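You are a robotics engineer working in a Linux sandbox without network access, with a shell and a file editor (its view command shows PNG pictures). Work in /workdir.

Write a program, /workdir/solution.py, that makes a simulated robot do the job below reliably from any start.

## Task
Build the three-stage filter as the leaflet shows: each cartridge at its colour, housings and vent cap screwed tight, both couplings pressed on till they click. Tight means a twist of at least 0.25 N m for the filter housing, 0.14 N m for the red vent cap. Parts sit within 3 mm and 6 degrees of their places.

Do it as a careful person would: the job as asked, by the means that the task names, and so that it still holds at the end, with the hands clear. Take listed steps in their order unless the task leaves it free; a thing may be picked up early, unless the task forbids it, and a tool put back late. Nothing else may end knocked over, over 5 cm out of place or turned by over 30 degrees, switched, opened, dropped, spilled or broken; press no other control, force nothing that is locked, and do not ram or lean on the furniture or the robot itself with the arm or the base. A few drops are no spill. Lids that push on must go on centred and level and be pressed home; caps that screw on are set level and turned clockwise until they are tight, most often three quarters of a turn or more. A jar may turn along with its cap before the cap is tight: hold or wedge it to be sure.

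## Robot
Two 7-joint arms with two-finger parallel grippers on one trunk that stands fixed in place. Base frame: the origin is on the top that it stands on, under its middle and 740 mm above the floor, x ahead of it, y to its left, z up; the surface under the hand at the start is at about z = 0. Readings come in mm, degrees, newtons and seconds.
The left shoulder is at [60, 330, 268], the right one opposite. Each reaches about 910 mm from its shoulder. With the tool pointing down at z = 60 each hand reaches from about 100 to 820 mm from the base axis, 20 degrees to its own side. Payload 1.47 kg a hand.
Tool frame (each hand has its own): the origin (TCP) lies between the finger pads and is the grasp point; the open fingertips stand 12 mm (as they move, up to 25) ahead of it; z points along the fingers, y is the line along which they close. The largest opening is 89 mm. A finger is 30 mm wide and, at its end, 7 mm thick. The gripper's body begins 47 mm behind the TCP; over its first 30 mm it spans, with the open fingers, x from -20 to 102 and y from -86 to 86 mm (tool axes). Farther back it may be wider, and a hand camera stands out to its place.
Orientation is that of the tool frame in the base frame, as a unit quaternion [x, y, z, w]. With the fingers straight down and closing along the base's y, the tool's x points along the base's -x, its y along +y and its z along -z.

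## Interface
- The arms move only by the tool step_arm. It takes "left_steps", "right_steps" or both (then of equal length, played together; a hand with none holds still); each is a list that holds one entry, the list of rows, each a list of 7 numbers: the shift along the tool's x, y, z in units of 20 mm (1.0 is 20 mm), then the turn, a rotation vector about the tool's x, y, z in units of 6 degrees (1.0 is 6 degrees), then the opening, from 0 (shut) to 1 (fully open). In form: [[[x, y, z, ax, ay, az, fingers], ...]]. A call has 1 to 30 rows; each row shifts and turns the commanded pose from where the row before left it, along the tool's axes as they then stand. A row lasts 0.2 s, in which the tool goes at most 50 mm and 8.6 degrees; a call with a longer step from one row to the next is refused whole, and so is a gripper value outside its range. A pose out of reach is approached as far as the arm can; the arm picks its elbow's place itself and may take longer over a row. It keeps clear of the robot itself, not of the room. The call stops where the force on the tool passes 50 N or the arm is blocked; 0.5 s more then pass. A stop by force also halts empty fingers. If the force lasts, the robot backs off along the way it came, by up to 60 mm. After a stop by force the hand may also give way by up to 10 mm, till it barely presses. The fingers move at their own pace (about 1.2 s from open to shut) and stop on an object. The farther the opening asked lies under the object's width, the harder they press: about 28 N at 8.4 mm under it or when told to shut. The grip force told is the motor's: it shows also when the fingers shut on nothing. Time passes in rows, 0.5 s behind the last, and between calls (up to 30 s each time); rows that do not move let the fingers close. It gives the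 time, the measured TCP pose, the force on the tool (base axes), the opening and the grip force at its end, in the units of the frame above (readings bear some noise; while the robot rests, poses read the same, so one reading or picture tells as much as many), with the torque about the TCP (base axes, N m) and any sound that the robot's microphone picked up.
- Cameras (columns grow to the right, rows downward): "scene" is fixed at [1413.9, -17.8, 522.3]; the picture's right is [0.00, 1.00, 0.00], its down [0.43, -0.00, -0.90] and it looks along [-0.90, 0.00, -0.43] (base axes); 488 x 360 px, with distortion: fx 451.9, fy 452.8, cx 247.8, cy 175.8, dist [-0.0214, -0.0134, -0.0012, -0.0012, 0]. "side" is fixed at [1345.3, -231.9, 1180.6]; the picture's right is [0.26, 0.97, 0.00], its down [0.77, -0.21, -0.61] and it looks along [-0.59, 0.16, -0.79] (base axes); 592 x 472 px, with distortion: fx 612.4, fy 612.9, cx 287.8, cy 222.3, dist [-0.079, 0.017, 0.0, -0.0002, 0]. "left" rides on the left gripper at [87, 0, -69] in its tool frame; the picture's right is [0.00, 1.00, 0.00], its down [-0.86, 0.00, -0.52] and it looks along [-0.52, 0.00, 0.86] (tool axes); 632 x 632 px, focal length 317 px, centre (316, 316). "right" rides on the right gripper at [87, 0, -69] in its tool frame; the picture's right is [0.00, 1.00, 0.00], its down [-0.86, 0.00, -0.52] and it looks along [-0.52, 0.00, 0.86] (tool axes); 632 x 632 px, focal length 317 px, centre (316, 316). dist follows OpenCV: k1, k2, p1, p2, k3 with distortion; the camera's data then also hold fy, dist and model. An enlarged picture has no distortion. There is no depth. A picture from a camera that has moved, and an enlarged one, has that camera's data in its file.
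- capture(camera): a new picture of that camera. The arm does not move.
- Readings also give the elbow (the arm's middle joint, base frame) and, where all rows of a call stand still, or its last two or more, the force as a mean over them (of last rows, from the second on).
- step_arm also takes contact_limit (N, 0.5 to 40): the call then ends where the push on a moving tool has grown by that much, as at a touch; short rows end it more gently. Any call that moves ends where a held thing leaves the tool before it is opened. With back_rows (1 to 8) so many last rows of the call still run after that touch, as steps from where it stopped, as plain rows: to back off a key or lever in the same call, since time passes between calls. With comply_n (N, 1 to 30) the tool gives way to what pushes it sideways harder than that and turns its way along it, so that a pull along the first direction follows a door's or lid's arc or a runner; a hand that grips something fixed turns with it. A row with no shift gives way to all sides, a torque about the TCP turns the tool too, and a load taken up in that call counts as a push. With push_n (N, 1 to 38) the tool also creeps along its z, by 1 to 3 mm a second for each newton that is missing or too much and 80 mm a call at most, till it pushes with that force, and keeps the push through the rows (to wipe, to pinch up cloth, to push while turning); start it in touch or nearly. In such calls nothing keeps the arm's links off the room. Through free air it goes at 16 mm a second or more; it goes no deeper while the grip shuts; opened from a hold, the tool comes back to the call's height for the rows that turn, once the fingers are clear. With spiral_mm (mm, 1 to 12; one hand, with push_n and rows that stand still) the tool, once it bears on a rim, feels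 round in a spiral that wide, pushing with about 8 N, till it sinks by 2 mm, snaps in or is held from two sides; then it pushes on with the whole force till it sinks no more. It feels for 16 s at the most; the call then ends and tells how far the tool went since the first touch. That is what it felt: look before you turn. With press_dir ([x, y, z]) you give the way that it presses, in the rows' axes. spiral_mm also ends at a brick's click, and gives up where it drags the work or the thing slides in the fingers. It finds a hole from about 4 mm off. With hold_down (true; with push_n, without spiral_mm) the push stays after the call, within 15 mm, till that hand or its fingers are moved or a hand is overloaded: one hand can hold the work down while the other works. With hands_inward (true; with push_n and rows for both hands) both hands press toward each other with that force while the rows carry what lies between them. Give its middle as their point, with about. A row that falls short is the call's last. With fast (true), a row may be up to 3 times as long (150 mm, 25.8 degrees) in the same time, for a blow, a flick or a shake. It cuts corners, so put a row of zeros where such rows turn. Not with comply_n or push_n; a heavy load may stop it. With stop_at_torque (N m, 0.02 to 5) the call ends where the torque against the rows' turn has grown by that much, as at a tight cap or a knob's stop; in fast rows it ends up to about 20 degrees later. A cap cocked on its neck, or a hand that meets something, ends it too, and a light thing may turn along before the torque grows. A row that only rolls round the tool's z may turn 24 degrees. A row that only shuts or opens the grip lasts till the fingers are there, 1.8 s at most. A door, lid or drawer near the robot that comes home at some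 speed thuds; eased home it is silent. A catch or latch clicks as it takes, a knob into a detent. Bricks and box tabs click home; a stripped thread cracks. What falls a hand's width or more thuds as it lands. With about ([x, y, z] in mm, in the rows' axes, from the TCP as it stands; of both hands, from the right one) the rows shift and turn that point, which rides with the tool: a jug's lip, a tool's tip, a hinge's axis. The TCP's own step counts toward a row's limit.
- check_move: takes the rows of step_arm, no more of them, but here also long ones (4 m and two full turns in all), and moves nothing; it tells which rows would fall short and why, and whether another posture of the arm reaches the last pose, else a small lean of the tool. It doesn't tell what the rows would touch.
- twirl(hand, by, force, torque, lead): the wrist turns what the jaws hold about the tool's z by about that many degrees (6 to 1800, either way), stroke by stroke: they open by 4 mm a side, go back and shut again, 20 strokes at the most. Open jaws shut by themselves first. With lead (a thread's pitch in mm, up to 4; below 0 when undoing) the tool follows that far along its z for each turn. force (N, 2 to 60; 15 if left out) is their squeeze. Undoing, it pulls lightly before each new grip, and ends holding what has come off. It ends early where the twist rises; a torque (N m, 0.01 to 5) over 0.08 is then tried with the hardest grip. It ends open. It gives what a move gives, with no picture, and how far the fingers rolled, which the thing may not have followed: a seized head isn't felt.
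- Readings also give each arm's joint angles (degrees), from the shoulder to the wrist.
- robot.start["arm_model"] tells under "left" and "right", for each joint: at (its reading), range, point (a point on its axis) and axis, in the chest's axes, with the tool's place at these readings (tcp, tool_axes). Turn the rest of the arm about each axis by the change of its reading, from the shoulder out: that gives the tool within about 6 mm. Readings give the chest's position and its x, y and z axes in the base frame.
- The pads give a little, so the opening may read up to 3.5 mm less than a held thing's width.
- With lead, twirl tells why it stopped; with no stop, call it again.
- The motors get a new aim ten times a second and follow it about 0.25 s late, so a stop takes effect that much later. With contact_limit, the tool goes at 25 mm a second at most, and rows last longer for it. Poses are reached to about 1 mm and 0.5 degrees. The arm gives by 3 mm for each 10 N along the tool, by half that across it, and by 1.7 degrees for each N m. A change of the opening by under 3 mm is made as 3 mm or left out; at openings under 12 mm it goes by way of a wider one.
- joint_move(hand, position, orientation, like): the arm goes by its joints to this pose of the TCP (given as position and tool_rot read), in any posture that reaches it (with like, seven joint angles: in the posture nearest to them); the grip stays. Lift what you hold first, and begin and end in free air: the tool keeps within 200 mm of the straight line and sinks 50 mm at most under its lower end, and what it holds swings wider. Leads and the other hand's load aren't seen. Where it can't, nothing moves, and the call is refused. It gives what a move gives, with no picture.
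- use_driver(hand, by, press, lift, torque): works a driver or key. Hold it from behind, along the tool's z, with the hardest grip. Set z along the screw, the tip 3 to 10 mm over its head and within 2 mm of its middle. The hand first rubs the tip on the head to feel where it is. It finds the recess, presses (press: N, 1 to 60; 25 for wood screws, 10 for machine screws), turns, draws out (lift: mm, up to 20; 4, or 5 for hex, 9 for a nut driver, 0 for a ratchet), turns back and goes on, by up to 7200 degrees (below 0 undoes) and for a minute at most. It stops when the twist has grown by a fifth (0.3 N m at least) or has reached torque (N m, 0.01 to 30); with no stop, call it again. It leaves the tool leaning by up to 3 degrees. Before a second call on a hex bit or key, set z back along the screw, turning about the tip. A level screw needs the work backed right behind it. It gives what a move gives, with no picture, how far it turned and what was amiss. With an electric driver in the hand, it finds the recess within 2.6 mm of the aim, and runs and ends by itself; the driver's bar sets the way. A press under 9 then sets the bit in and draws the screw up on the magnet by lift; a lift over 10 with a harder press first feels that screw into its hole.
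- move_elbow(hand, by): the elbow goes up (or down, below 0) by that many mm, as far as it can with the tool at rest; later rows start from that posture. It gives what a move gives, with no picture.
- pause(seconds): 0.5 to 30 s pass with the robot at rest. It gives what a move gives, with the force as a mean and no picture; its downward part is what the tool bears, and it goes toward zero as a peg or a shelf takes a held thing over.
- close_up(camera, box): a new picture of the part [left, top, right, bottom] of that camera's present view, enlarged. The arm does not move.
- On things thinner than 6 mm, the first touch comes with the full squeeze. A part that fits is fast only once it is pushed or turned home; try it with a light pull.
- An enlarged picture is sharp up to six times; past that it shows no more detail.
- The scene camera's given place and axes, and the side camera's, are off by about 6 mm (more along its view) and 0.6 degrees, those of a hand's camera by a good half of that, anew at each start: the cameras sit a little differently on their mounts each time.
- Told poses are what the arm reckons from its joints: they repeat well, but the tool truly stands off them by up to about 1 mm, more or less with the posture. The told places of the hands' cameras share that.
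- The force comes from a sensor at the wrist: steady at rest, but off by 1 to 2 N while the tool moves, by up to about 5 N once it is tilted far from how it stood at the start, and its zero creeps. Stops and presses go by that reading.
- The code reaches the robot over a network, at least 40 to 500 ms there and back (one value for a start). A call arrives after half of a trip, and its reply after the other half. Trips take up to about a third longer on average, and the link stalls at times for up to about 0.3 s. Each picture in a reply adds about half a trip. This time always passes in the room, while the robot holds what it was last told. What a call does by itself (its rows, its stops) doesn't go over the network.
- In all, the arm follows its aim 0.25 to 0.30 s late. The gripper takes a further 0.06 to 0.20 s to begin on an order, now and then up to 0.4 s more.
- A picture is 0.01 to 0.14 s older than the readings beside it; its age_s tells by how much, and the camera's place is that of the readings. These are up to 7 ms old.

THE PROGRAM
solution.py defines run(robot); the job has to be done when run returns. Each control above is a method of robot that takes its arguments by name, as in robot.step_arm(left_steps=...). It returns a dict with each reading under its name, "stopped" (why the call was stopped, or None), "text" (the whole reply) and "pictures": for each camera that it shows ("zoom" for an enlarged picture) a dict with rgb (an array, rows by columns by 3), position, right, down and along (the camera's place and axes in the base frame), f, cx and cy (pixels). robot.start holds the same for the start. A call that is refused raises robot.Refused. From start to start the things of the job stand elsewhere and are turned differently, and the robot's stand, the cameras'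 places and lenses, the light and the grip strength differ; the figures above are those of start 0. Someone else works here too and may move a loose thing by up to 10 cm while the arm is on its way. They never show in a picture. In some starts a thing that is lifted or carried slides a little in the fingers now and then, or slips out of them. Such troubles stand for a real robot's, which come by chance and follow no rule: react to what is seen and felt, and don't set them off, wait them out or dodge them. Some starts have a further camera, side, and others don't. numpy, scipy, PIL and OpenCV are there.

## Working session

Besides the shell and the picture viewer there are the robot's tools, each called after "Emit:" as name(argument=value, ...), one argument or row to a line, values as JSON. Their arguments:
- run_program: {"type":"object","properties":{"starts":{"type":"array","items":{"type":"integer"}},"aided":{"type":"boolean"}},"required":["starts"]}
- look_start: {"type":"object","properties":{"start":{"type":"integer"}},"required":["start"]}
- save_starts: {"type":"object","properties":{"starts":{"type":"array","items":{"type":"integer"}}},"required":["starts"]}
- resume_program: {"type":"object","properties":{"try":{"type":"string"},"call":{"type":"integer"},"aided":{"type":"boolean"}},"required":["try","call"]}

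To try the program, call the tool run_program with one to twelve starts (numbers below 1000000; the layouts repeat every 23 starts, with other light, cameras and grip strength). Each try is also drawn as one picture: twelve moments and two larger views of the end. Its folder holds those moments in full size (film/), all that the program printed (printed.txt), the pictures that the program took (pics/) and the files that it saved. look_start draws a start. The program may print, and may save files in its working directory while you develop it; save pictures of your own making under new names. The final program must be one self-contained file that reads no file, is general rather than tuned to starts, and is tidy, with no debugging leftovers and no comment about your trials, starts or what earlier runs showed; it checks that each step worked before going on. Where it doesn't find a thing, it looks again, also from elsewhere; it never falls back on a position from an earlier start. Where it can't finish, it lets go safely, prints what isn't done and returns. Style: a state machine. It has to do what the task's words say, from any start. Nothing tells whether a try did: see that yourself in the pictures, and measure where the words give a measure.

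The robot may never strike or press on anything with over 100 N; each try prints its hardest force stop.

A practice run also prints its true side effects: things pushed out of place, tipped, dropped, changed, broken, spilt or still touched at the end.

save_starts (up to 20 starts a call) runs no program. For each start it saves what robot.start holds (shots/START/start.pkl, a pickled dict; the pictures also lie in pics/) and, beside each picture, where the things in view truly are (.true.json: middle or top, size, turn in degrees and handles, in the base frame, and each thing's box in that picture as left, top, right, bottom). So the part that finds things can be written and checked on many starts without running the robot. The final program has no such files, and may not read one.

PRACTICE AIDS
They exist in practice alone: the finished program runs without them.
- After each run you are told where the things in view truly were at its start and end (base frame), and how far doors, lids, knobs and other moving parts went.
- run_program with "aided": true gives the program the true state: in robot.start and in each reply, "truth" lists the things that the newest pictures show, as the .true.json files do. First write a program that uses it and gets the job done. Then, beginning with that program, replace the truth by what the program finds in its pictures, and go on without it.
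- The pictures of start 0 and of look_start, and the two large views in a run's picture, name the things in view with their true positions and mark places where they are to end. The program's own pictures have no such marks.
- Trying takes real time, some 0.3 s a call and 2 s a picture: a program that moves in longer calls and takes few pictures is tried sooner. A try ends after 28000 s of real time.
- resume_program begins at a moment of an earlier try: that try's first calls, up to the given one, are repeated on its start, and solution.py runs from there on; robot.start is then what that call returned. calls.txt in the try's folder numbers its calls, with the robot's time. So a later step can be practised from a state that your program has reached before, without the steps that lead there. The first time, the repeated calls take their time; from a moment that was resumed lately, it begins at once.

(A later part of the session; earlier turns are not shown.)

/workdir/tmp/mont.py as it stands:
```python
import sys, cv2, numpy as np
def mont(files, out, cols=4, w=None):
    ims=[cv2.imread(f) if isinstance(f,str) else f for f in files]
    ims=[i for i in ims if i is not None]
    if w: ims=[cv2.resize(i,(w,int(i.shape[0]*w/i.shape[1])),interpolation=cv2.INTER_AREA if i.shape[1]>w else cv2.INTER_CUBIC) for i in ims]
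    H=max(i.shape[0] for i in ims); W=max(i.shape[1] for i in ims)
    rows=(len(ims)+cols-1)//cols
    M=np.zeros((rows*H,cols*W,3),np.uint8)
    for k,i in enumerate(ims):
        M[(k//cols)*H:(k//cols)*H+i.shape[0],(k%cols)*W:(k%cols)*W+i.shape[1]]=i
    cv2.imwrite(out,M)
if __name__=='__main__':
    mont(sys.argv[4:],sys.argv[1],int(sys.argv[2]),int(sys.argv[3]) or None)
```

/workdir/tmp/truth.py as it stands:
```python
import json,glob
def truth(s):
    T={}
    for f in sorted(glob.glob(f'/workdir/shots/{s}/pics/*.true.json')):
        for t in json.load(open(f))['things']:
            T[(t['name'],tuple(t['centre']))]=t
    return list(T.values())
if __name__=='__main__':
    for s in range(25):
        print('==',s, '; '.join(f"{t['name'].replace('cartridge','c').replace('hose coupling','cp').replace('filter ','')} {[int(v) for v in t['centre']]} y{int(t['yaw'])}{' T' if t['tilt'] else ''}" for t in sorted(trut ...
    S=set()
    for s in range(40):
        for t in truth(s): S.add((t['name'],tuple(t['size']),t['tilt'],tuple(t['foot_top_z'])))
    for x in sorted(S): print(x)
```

Emit:
run_program(
  starts=[23,24,26,27,28,29,30,32,33,34,35,36],
  aided=true,
)

```text
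start 23: the program ran to its end; ended at 42 s after 31 calls; force stops 0; side effects: none; picture: runs/029_start23/film.png
truly, at the start (base frame, mm): red seal ring middle [430.0, -57.0, 21.0], turned -6.0 degrees; white sediment cartridge middle [168.0, -73.0, 42.0], turned 154.0 degrees; red seal ring middle [515.0, -66.0, 21.0], turned -6.0 degrees; black carbon cartridge middle [345.0, -19.0, 42.0], turned 165.0 degrees; red seal ring middle [599.0, -75.0, 21.0], turned -6.0 degrees; orange ceramic cartridge middle [247.0, -98.0, 42.0], turned -162.0 degrees; filter housing middle [857.0, 59.0, 29.0], turned -76.0 degrees; filter housing middle [871.0, -83.0, 29.0], turned -77.0 degrees; filter housing middle [745.0, -193.0, 29.0], turned 42.0 degrees; blue hose coupling middle [197.0, 36.0, 13.0], turned 46.0 degrees; green hose coupling middle [188.0, 241.0, 13.0], turned -109.0 degrees; red vent cap middle [600.0, -209.0, 10.0], turned -119.0 degrees; filter leaflet middle [615.0, 300.0, 133.0], turned 12.0 degrees; seal board middle [515.0, -66.0, 11.0], turned -6.0 degrees
truly, at the end (base frame, mm): red seal ring middle [430.0, -57.0, 21.0], turned -6.0 degrees; white sediment cartridge middle [168.0, -73.0, 42.0], turned 154.0 degrees; red seal ring middle [515.0, -66.0, 21.0], turned -6.0 degrees; black carbon cartridge middle [345.0, -19.0, 42.0], turned 165.0 degrees; red seal ring middle [599.0, -75.0, 21.0], turned -6.0 degrees; orange ceramic cartridge middle [247.0, -98.0, 42.0], turned -162.0 degrees; filter housing middle [857.0, 59.0, 29.0], turned -76.0 degrees; filter housing middle [871.0, -83.0, 29.0], turned -77.0 degrees; filter housing middle [745.0, -193.0, 29.0], turned 42.0 degrees; blue hose coupling middle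 [197.0, 36.0, 13.0], turned 46.0 degrees; green hose coupling middle [188.0, 241.0, 13.0], turned -109.0 degrees; red vent cap middle [600.0, -209.0, 10.0], turned -119.0 degrees

start 24: the program ran to its end; ended at 36 s after 29 calls; force stops 0; side effects: none; picture: runs/029_start24/film.png
truly, at the start (base frame, mm): red seal ring middle [402.0, -98.0, 21.0], turned 9.0 degrees; white sediment cartridge middle [177.0, -152.0, 42.0], turned 141.0 degrees; red seal ring middle [486.0, -85.0, 21.0], turned 9.0 degrees; black carbon cartridge middle [272.0, -47.0, 42.0], turned 92.0 degrees; red seal ring middle [570.0, -72.0, 21.0], turned 9.0 degrees; orange ceramic cartridge middle [266.0, -237.0, 42.0], turned -71.0 degrees; filter housing middle [842.0, 13.0, 29.0], turned 83.0 degrees; filter housing middle [756.0, -208.0, 29.0], turned -91.0 degrees; filter housing middle [665.0, -130.0, 29.0], turned 94.0 degrees; blue hose coupling middle [196.0, -95.0, 13.0], turned -177.0 degrees; green hose coupling middle [135.0, 201.0, 13.0], turned -27.0 degrees; red vent cap middle [589.0, -179.0, 10.0], turned 139.0 degrees; filter leaflet middle [484.0, 281.0, 133.0], turned -19.0 degrees; seal board middle [486.0, -85.0, 11.0], turned 9.0 degrees
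truly, at the end (base frame, mm): red seal ring middle [402.0, -98.0, 21.0], turned 9.0 degrees; white sediment cartridge middle [177.0, -152.0, 42.0], turned 141.0 degrees; red seal ring middle [486.0, -85.0, 21.0], turned 9.0 degrees; black carbon cartridge middle [272.0, -47.0, 42.0], turned 92.0 degrees; red seal ring middle [570.0, -72.0, 21.0], turned 9.0 degrees; orange ceramic cartridge middle [266.0, -237.0, 42.0], turned -71.0 degrees; filter housing middle [842.0, 13.0, 29.0], turned 83.0 degrees; filter housing middle [756.0, -208.0, 29.0], turned -91.0 degrees; filter housing middle [665.0, -130.0, 29.0], turned 94.0 degrees; blue hose coupling middle [196.0, -95.0, 13.0], turned -177.0 degrees; green hose coupling middle [135.0, 201.0, 13.0], turned -27.0 degrees; red vent cap middle [589.0, -179.0, 10.0], turned 139.0 degrees

start 26: the program ran to its end; ended at 39 s after 30 calls; force stops 0; side effects: none; picture: runs/029_start26/film.png
truly, at the start (base frame, mm): red seal ring middle [455.0, -114.0, 21.0], turned -4.0 degrees; white sediment cartridge middle [213.0, -120.0, 42.0], turned 8.0 degrees; red seal ring middle [540.0, -119.0, 21.0], turned -4.0 degrees; black carbon cartridge middle [343.0, -222.0, 42.0], turned -57.0 degrees; red seal ring middle [624.0, -124.0, 21.0], turned -4.0 degrees; orange ceramic cartridge middle [179.0, -246.0, 42.0], turned -153.0 degrees; filter housing middle [888.0, 122.0, 29.0], turned 88.0 degrees; filter housing middle [855.0, -180.0, 29.0], turned 21.0 degrees; filter housing middle [813.0, -45.0, 29.0], turned -111.0 degrees; blue hose coupling middle [280.0, -83.0, 13.0], turned -75.0 degrees; green hose coupling middle [120.0, -59.0, 13.0], turned -12.0 degrees; red vent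 cap middle [700.0, -214.0, 10.0], turned -36.0 degrees; filter leaflet middle [539.0, 170.0, 133.0], turned 7.0 degrees; seal board middle [540.0, -119.0, 11.0], turned -4.0 degrees
truly, at the end (base frame, mm): red seal ring middle [455.0, -114.0, 21.0], turned -4.0 degrees; white sediment cartridge middle [213.0, -120.0, 42.0], turned 8.0 degrees; red seal ring middle [540.0, -119.0, 21.0], turned -4.0 degrees; black carbon cartridge middle [343.0, -222.0, 42.0], turned -57.0 degrees; red seal ring middle [624.0, -124.0, 21.0], turned -4.0 degrees; orange ceramic cartridge middle [179.0, -246.0, 42.0], turned -153.0 degrees; filter housing middle [888.0, 122.0, 29.0], turned 88.0 degrees; filter housing middle [855.0, -180.0, 29.0], turned 21.0 degrees; filter housing middle [813.0, -45.0, 29.0], turned -111.0 degrees; blue hose coupling middle [280.0, -83.0, 13.0], turned -75.0 degrees; green hose coupling middle [120.0, -59.0, 13.0], turned -12.0 degrees; red vent cap middle [700.0, -214.0, 10.0], turned -36.0 degrees

start 27: the program ran to its end; ended at 32 s after 28 calls; force stops 0; side effects: none; picture: runs/029_start27/film.png
truly, at the start (base frame, mm): red seal ring middle [414.0, -190.0, 21.0], turned 16.0 degrees; white sediment cartridge middle [132.0, 3.0, 42.0], turned -23.0 degrees; red seal ring middle [496.0, -166.0, 21.0], turned 16.0 degrees; black carbon cartridge middle [290.0, -182.0, 42.0], turned -156.0 degrees; red seal ring middle [577.0, -143.0, 21.0], turned 16.0 degrees; orange ceramic cartridge middle [290.0, -265.0, 42.0], turned -93.0 degrees; filter housing middle [807.0, 179.0, 29.0], turned 66.0 degrees; filter housing middle [841.0, -219.0, 29.0], turned -167.0 degrees; filter housing middle [811.0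, -72.0, 29.0], turned 86.0 degrees; blue hose coupling middle [187.0, -191.0, 13.0], turned -170.0 degrees; green hose coupling middle [111.0, 93.0, 13.0], turned -165.0 degrees; red vent cap middle [726.0, -125.0, 10.0], turned 179.0 degrees; filter leaflet middle [405.0, 144.0, 133.0], turned 0.0 degrees; seal board middle [496.0, -166.0, 11.0], turned 16.0 degrees
truly, at the end (base frame, mm): red seal ring middle [414.0, -190.0, 21.0], turned 16.0 degrees; white sediment cartridge middle [132.0, 3.0, 42.0], turned -23.0 degrees; red seal ring middle [496.0, -166.0, 21.0], turned 16.0 degrees; black carbon cartridge middle [290.0, -182.0, 42.0], turned -156.0 degrees; red seal ring middle [577.0, -143.0, 21.0], turned 16.0 degrees; orange ceramic cartridge middle [290.0, -265.0, 42.0], turned -93.0 degrees; filter housing middle [807.0, 179.0, 29.0], turned 66.0 degrees; filter housing middle [841.0, -219.0, 29.0], turned -167.0 degrees; filter housing middle [811.0, -72.0, 29.0], turned 86.0 degrees; blue hose coupling middle [187.0, -191.0, 13.0], turned -170.0 degrees; green hose coupling middle [111.0, 93.0, 13.0], turned -165.0 degrees; red vent cap middle [726.0, -125.0, 10.0], turned 179.0 degrees

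start 28: the program ran to its end; ended at 35 s after 30 calls; force stops 0; side effects: none; picture: runs/029_start28/film.png
truly, at the start (base frame, mm): red seal ring middle [443.0, -125.0, 21.0], turned -7.0 degrees; white sediment cartridge middle [105.0, -130.0, 42.0], turned -20.0 degrees; red seal ring middle [528.0, -135.0, 21.0], turned -7.0 degrees; black carbon cartridge middle [353.0, -221.0, 42.0], turned 29.0 degrees; red seal ring middle [612.0, -145.0, 21.0], turned -7.0 degrees; orange ceramic cartridge middle [170.0, -238.0, 42.0], turned -85.0 degrees; filter housing middle [804.0, 76.0, 29.0], turned -170.0 degrees; filter housing middle [803.0, -53.0, 29.0], turned 113.0 degrees; filter housing middle [773.0, -190.0, 29.0], turned -78.0 degrees; blue hose coupling middle [190.0, -93.0, 13.0], turned -129.0 degrees; green hose coupling middle [285.0, -128.0, 13.0], turned -88.0 degrees; red vent cap middle [563.0, -276.0, 10.0], turned 7.0 degrees; filter leaflet middle [397.0, 146.0, 133.0], turned 5.0 degrees; seal board middle [528.0, -135.0, 11.0], turned -7.0 degrees
truly, at the end (base frame, mm): red seal ring middle [443.0, -125.0, 21.0], turned -7.0 degrees; white sediment cartridge middle [105.0, -130.0, 42.0], turned -20.0 degrees; red seal ring middle [528.0, -135.0, 21.0], turned -7.0 degrees; black carbon cartridge middle [353.0, -221.0, 42.0], turned 29.0 degrees; red seal ring middle [612.0, -145.0, 21.0], turned -7.0 degrees; orange ceramic cartridge middle [170.0, -238.0, 42.0], turned -85.0 degrees; filter housing middle [804.0, 76.0, 29.0], turned -170.0 degrees; filter housing middle [803.0, -53.0, 29.0], turned 113.0 degrees; filter housing middle [773.0, -190.0, 29.0], turned -78.0 degrees; blue hose coupling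 middle [190.0, -93.0, 13.0], turned -129.0 degrees; green hose coupling middle [285.0, -128.0, 13.0], turned -88.0 degrees; red vent cap middle [563.0, -276.0, 10.0], turned 7.0 degrees

start 29: the program ran to its end; ended at 46 s after 29 calls; force stops 0; side effects: none; picture: runs/029_start29/film.png
truly, at the start (base frame, mm): red seal ring middle [420.0, -163.0, 21.0], turned -3.0 degrees; white sediment cartridge middle [142.0, 31.0, 42.0], turned -91.0 degrees; red seal ring middle [504.0, -167.0, 21.0], turned -3.0 degrees; black carbon cartridge middle [386.0, -72.0, 42.0], turned -168.0 degrees; red seal ring middle [589.0, -172.0, 21.0], turned -3.0 degrees; orange ceramic cartridge middle [324.0, -71.0, 42.0], turned 76.0 degrees; filter housing middle [826.0, 117.0, 29.0], turned 130.0 degrees; filter housing middle [860.0, -202.0, 29.0], turned -41.0 degrees; filter housing middle [725.0, -102.0, 29.0], turned 62.0 degrees; blue hose coupling middle [234.0, -19.0, 13.0], turned 45.0 degrees; red vent cap middle [572.0, -316.0, 10.0], turned 165.0 degrees; filter leaflet middle [465.0, 147.0, 133.0], turned 3.0 degrees; seal board middle [504.0, -167.0, 11.0], turned -3.0 degrees
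truly, at the end (base frame, mm): red seal ring middle [420.0, -163.0, 21.0], turned -3.0 degrees; white sediment cartridge middle [142.0, 31.0, 42.0], turned -91.0 degrees; red seal ring middle [504.0, -167.0, 21.0], turned -3.0 degrees; black carbon cartridge middle [386.0, -72.0, 42.0], turned -168.0 degrees; red seal ring middle [589.0, -172.0, 21.0], turned -3.0 degrees; orange ceramic cartridge middle [324.0, -71.0, 42.0], turned 76.0 degrees; filter housing middle [826.0, 117.0, 29.0], turned 130.0 degrees; filter housing middle [860.0, -202.0, 29.0], turned -41.0 degrees; filter housing middle [725.0, -102.0, 29.0], turned 62.0 degrees; blue hose coupling middle [234.0, -19.0, 13.0], turned 45.0 degrees; green hose coupling middle [169.0, 220.0, 13.0], turned 22.0 degrees; red vent cap middle [572.0, -316.0, 10.0], turned 165.0 degrees

start 30: the program ran to its end; ended at 46 s after 30 calls; force stops 0; side effects: none; picture: runs/029_start30/film.png
truly, at the start (base frame, mm): red seal ring middle [364.0, -90.0, 21.0], turned -3.0 degrees; white sediment cartridge middle [116.0, -115.0, 42.0], turned 8.0 degrees; red seal ring middle [448.0, -94.0, 21.0], turned -3.0 degrees; black carbon cartridge middle [265.0, -65.0, 42.0], turned 179.0 degrees; red seal ring middle [533.0, -98.0, 21.0], turned -3.0 degrees; orange ceramic cartridge middle [219.0, -125.0, 42.0], turned 73.0 degrees; filter housing middle [736.0, 115.0, 29.0], turned -81.0 degrees; filter housing middle [722.0, -144.0, 29.0], turned 97.0 degrees; filter housing middle [654.0, -38.0, 29.0], turned 28.0 degrees; blue hose coupling middle [162.0, 86.0, 13.0], turned -84.0 degrees; green hose coupling middle [194.0, 160.0, 24.0], turned 19.0 degrees; red vent cap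 middle [569.0, -187.0, 10.0], turned 166.0 degrees; filter leaflet middle [426.0, 344.0, 133.0], turned 1.0 degrees; seal board middle [448.0, -94.0, 11.0], turned -3.0 degrees
truly, at the end (base frame, mm): red seal ring middle [364.0, -90.0, 21.0], turned -3.0 degrees; white sediment cartridge middle [116.0, -115.0, 42.0], turned 8.0 degrees; red seal ring middle [448.0, -94.0, 21.0], turned -3.0 degrees; black carbon cartridge middle [265.0, -65.0, 42.0], turned 179.0 degrees; red seal ring middle [533.0, -98.0, 21.0], turned -3.0 degrees; orange ceramic cartridge middle [219.0, -125.0, 42.0], turned 73.0 degrees; filter housing middle [736.0, 115.0, 29.0], turned -81.0 degrees; filter housing middle [722.0, -144.0, 29.0], turned 97.0 degrees; filter housing middle [654.0, -38.0, 29.0], turned 28.0 degrees; blue hose coupling middle [162.0, 86.0, 13.0], turned -84.0 degrees; green hose coupling middle [194.0, 160.0, 24.0], turned 19.0 degrees; red vent cap middle [569.0, -187.0, 10.0], turned 166.0 degrees; filter leaflet middle [426.0, 344.0, 133.0], turned 1.0 degrees

start 32: the program ran to its end; ended at 42 s after 31 calls; force stops 0; side effects: none; picture: runs/029_start32/film.png
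truly, at the start (base frame, mm): red seal ring middle [399.0, -119.0, 21.0], turned 13.0 degrees; white sediment cartridge middle [103.0, -101.0, 42.0], turned 112.0 degrees; red seal ring middle [482.0, -99.0, 21.0], turned 13.0 degrees; black carbon cartridge middle [353.0, -242.0, 42.0], turned 36.0 degrees; red seal ring middle [564.0, -79.0, 21.0], turned 13.0 degrees; orange ceramic cartridge middle [287.0, -30.0, 42.0], turned 61.0 degrees; filter housing middle [839.0, 30.0, 29.0], turned 3.0 degrees; filter housing middle [741.0, -214.0, 29.0], turned -99.0 degrees; filter housing middle [705.0, -67.0, 29.0], turned -176.0 degrees; blue hose coupling middle [173.0, 131.0, 13.0], turned -71.0 degrees; green hose coupling middle [77.0, 175.0, 13.0], turned -81.0 degrees; red vent cap middle [549.0, -222.0, 10.0], turned -109.0 degrees; filter leaflet middle [536.0, 271.0, 133.0], turned 7.0 degrees; seal board middle [482.0, -99.0, 11.0], turned 13.0 degrees
truly, at the end (base frame, mm): red seal ring middle [399.0, -119.0, 21.0], turned 13.0 degrees; white sediment cartridge middle [103.0, -101.0, 42.0], turned 112.0 degrees; red seal ring middle [482.0, -99.0, 21.0], turned 13.0 degrees; black carbon cartridge middle [353.0, -242.0, 42.0], turned 36.0 degrees; red seal ring middle [564.0, -79.0, 21.0], turned 13.0 degrees; orange ceramic cartridge middle [287.0, -30.0, 42.0], turned 61.0 degrees; filter housing middle [839.0, 30.0, 29.0], turned 3.0 degrees; filter housing middle [741.0, -214.0, 29.0], turned -99.0 degrees; filter housing middle [705.0, -67.0, 29.0], turned -176.0 degrees; blue hose coupling middle [173.0, 131.0, 13.0], turned -71.0 degrees; green hose coupling middle [77.0, 175.0, 13.0], turned -81.0 degrees; red vent cap middle [549.0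, -222.0, 10.0], turned -109.0 degrees

start 33: the program ran to its end; ended at 41 s after 28 calls; force stops 0; side effects: none; picture: runs/029_start33/film.png
truly, at the start (base frame, mm): red seal ring middle [395.0, -112.0, 21.0], turned -7.0 degrees; white sediment cartridge middle [233.0, -183.0, 42.0], turned -157.0 degrees; red seal ring middle [479.0, -122.0, 21.0], turned -7.0 degrees; black carbon cartridge middle [494.0, -232.0, 42.0], turned 50.0 degrees; red seal ring middle [564.0, -133.0, 21.0], turned -7.0 degrees; orange ceramic cartridge middle [327.0, -236.0, 42.0], turned 108.0 degrees; filter housing middle [792.0, -5.0, 29.0], turned 56.0 degrees; filter housing middle [808.0, -102.0, 29.0], turned -49.0 degrees; filter housing middle [755.0, -217.0, 29.0], turned -137.0 degrees; blue hose coupling middle [282.0, -101.0, 13.0], turned 104.0 degrees; green hose coupling middle [243.0, 148.0, 13.0], turned -50.0 degrees; red vent cap middle [654.0, -274.0, 10.0], turned 140.0 degrees; filter leaflet middle [559.0, 197.0, 133.0], turned 7.0 degrees; seal board middle [479.0, -122.0, 11.0], turned -7.0 degrees
truly, at the end (base frame, mm): red seal ring middle [395.0, -112.0, 21.0], turned -7.0 degrees; white sediment cartridge middle [233.0, -183.0, 42.0], turned -157.0 degrees; red seal ring middle [479.0, -122.0, 21.0], turned -7.0 degrees; black carbon cartridge middle [494.0, -232.0, 42.0], turned 50.0 degrees; red seal ring middle [564.0, -133.0, 21.0], turned -7.0 degrees; orange ceramic cartridge middle [327.0, -236.0, 42.0], turned 108.0 degrees; filter housing middle [792.0, -5.0, 29.0], turned 56.0 degrees; filter housing middle [808.0, -102.0, 29.0], turned -49.0 degrees; filter housing middle [755.0, -217.0,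 29.0], turned -137.0 degrees; blue hose coupling middle [282.0, -101.0, 13.0], turned 104.0 degrees; green hose coupling middle [243.0, 148.0, 13.0], turned -50.0 degrees; red vent cap middle [654.0, -274.0, 10.0], turned 140.0 degrees

start 34: the program ran to its end; ended at 46 s after 31 calls; force stops 0; side effects: none; picture: runs/029_start34/film.png
truly, at the start (base frame, mm): red seal ring middle [366.0, -100.0, 21.0], turned -15.0 degrees; white sediment cartridge middle [77.0, -168.0, 42.0], turned 14.0 degrees; red seal ring middle [448.0, -123.0, 21.0], turned -15.0 degrees; black carbon cartridge middle [226.0, -52.0, 42.0], turned 143.0 degrees; red seal ring middle [530.0, -146.0, 21.0], turned -15.0 degrees; orange ceramic cartridge middle [187.0, 126.0, 42.0], turned 125.0 degrees; filter housing middle [880.0, -25.0, 29.0], turned 114.0 degrees; filter housing middle [798.0, -168.0, 29.0], turned 122.0 degrees; filter housing middle [756.0, -29.0, 29.0], turned -16.0 degrees; blue hose coupling middle [180.0, 36.0, 13.0], turned -136.0 degrees; green hose coupling middle [148.0, -19.0, 24.0], turned 8.0 degrees; red vent cap middle [624.0, -145.0, 10.0], turned 34.0 degrees; filter leaflet middle [416.0, 319.0, 133.0], turned 5.0 degrees; seal board middle [448.0, -123.0, 11.0], turned -15.0 degrees
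truly, at the end (base frame, mm): red seal ring middle [366.0, -100.0, 21.0], turned -15.0 degrees; white sediment cartridge middle [77.0, -168.0, 42.0], turned 14.0 degrees; red seal ring middle [448.0, -123.0, 21.0], turned -15.0 degrees; black carbon cartridge middle [226.0, -52.0, 42.0], turned 143.0 degrees; red seal ring middle [530.0, -146.0, 21.0], turned -15.0 degrees; orange ceramic cartridge middle [187.0, 126.0, 42.0], turned 125.0 degrees; filter housing middle [880.0, -25.0, 29.0], turned 114.0 degrees; filter housing middle [798.0, -168.0, 29.0], turned 122.0 degrees; filter housing middle [756.0, -29.0, 29.0], turned -16.0 degrees; blue hose coupling middle [180.0, 36.0, 13.0], turned -136.0 degrees; green hose coupling middle [148.0, -19.0, 24.0], turned 8.0 degrees; red vent cap middle [624.0, -145.0, 10.0], turned 34.0 degrees; filter leaflet middle [416.0, 319.0, 133.0], turned 5.0 degrees

start 35: the program ran to its end; ended at 35 s after 29 calls; force stops 0; side effects: none; picture: runs/029_start35/film.png
truly, at the start (base frame, mm): red seal ring middle [279.0, -101.0, 21.0], turned 13.0 degrees; white sediment cartridge middle [121.0, -150.0, 42.0], turned -27.0 degrees; red seal ring middle [362.0, -81.0, 21.0], turned 13.0 degrees; black carbon cartridge middle [348.0, -211.0, 42.0], turned 144.0 degrees; red seal ring middle [445.0, -62.0, 21.0], turned 13.0 degrees; orange ceramic cartridge middle [171.0, -262.0, 42.0], turned 29.0 degrees; filter housing middle [792.0, 49.0, 29.0], turned -141.0 degrees; filter housing middle [841.0, -89.0, 29.0], turned -61.0 degrees; filter housing middle [725.0, -127.0, 29.0], turned -88.0 degrees; blue hose coupling middle [192.0, 93.0, 13.0], turned 10.0 degrees; green hose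 coupling middle [203.0, 154.0, 24.0], turned -33.0 degrees; red vent cap middle [527.0, -218.0, 10.0], turned -47.0 degrees; filter leaflet middle [574.0, 305.0, 133.0], turned 7.0 degrees; seal board middle [362.0, -81.0, 11.0], turned 13.0 degrees
truly, at the end (base frame, mm): red seal ring middle [279.0, -101.0, 21.0], turned 13.0 degrees; white sediment cartridge middle [121.0, -150.0, 42.0], turned -27.0 degrees; red seal ring middle [362.0, -81.0, 21.0], turned 13.0 degrees; black carbon cartridge middle [348.0, -211.0, 42.0], turned 144.0 degrees; red seal ring middle [445.0, -62.0, 21.0], turned 13.0 degrees; orange ceramic cartridge middle [171.0, -262.0, 42.0], turned 29.0 degrees; filter housing middle [792.0, 49.0, 29.0], turned -141.0 degrees; filter housing middle [841.0, -89.0, 29.0], turned -61.0 degrees; filter housing middle [725.0, -127.0, 29.0], turned -88.0 degrees; blue hose coupling middle [192.0, 93.0, 13.0], turned 10.0 degrees; green hose coupling middle [203.0, 154.0, 24.0], turned -33.0 degrees; red vent cap middle [527.0, -218.0, 10.0], turned -47.0 degrees

start 36: the program ran to its end; ended at 37 s after 31 calls; force stops 0; side effects: none; picture: runs/029_start36/film.png
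truly, at the start (base frame, mm): red seal ring middle [361.0, -121.0, 21.0], turned 4.0 degrees; white sediment cartridge middle [74.0, -113.0, 42.0], turned 24.0 degrees; red seal ring middle [446.0, -115.0, 21.0], turned 4.0 degrees; black carbon cartridge middle [278.0, -71.0, 42.0], turned -79.0 degrees; red seal ring middle [530.0, -110.0, 21.0], turned 4.0 degrees; orange ceramic cartridge middle [179.0, -166.0, 42.0], turned -56.0 degrees; filter housing middle [782.0, 118.0, 29.0], turned -101.0 degrees; filter housing middle [792.0, -141.0, 29.0], turned 75.0 degrees; filter housing middle [682.0, -203.0, 29.0], turned 109.0 degrees; blue hose coupling middle [146.0, 35.0, 13.0], turned 131.0 degrees; green hose coupling middle [204.0, 83.0, 13.0], turned -102.0 degrees; red vent cap middle [501.0, -215.0, 10.0], turned -101.0 degrees; filter leaflet middle [429.0, 252.0, 133.0], turned 0.0 degrees; seal board middle [446.0, -115.0, 11.0], turned 4.0 degrees
truly, at the end (base frame, mm): red seal ring middle [361.0, -121.0, 21.0], turned 4.0 degrees; white sediment cartridge middle [74.0, -113.0, 42.0], turned 24.0 degrees; red seal ring middle [446.0, -115.0, 21.0], turned 4.0 degrees; black carbon cartridge middle [278.0, -71.0, 42.0], turned -79.0 degrees; red seal ring middle [530.0, -110.0, 21.0], turned 4.0 degrees; orange ceramic cartridge middle [179.0, -166.0, 42.0], turned -56.0 degrees; filter housing middle [782.0, 118.0, 29.0], turned -101.0 degrees; filter housing middle [792.0, -141.0, 29.0], turned 75.0 degrees; filter housing middle [682.0, -203.0, 29.0], turned 109.0 degrees; blue hose coupling middle [146.0, 35.0, 13.0], turned 131.0 degrees; green hose coupling middle [204.0, 83.0, 13.0], turned -102.0 degrees; red vent cap middle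 [501.0, -215.0, 10.0], turned -101.0 degrees
```

```bash
cd /workdir; cat > tmp/data.py <<'E'
import pickle,glob,numpy as np,sys,re
sys.path.insert(0,'/workdir/tmp')
from truth import truth
def surveys():
    out={}
    for f in sorted(glob.glob('/workdir/runs/*/survey.pkl')): out[int(re.search(r'start(\d+)',f).group(1))]=f
    return out
def load(s):
    D=pickle.load(open(surveys()[s],'rb')); T={(t['name'],tuple(t['centre'])):t for t in truth(s%23)}
    for d in D:
        for t in d[2] or []: T[(t['name'],tuple(t['centre']))]=t
    return D,sorted(T.values(),key=lambda t:t['name'])
def proj(j,P):
    Y=(np.array(P,float)-np.array(j['position']))@np.array([j['right'],j['down'],j['along']]).T
    return Y[...,:2]/Y[...,2:]*j['f']+[j['cx']-.5,j['cy']-.5]
E
python3 - <<'E'
import sys; sys.path.insert(0,'tmp')
from data import *; import cv2
from mont import mont
ims=[]
for s in list(surveys())[:12]:
    D,T=load(s); row=[]
    for name in('white','black','orange','green','blue','vent','housing','ring'):
        t=[t for t in T if name in t['name']][0]; c=[]
        for d in D:
            u,v=proj(d[1],t['centre'])
            if 40<u<590 and 40<v<360: c.append((np.hypot(*(np.array(d[1]['position'])-t['centre'])[:2]),d[1]['rgb'][int(v)-36:int(v)+36,int(u)-36:int(u)+36,::-1]))
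        c.sort(key=lambda x:x[0]); row+=[x[1] for x in (c[:1]+c[-1:] if name in('white','black','orange','green') else c[:1])]
    ims+=row+[np.zeros((72,72,3),np.uint8)]*(12-len(row))
    print(s,[np.median(d[1]['rgb'][100:300,200:430].reshape(-1,3),0).astype(int).tolist() for d in (D[1],D[0],D[5],D[4])])
mont([np.ascontiguousarray(i) for i in ims],'tmp/m1.png',12,130)
E
```

```text
15 [[113, 121, 125], [89, 93, 96], [99, 107, 110], [101, 109, 113]]
2 [[109, 111, 109], [97, 100, 99], [128, 126, 118], [92, 95, 94]]
8 [[119, 124, 126], [122, 128, 132], [119, 123, 124], [103, 104, 101]]
23 [[112, 114, 117], [94, 100, 105], [91, 92, 95], [94, 95, 99]]
24 [[134, 141, 139], [103, 114, 121], [98, 107, 112], [93, 103, 109]]
26 [[121, 123, 127], [110, 111, 115], [117, 120, 123], [103, 107, 110]]
27 [[111, 111, 110], [100, 102, 103], [106, 106, 105], [117, 119, 121]]
28 [[107, 111, 115], [113, 118, 125], [120, 125, 132], [115, 123, 131]]
29 [[137, 139, 143], [124, 126, 130], [127, 125, 126], [125, 127, 131]]
30 [[118, 122, 123], [112, 121, 125], [120, 125, 128], [115, 123, 127]]
32 [[162, 165, 158], [152, 153, 149], [129, 127, 121], [142, 141, 136]]
33 [[121, 126, 123], [114, 119, 116], [125, 130, 126], [124, 131, 129]]
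```

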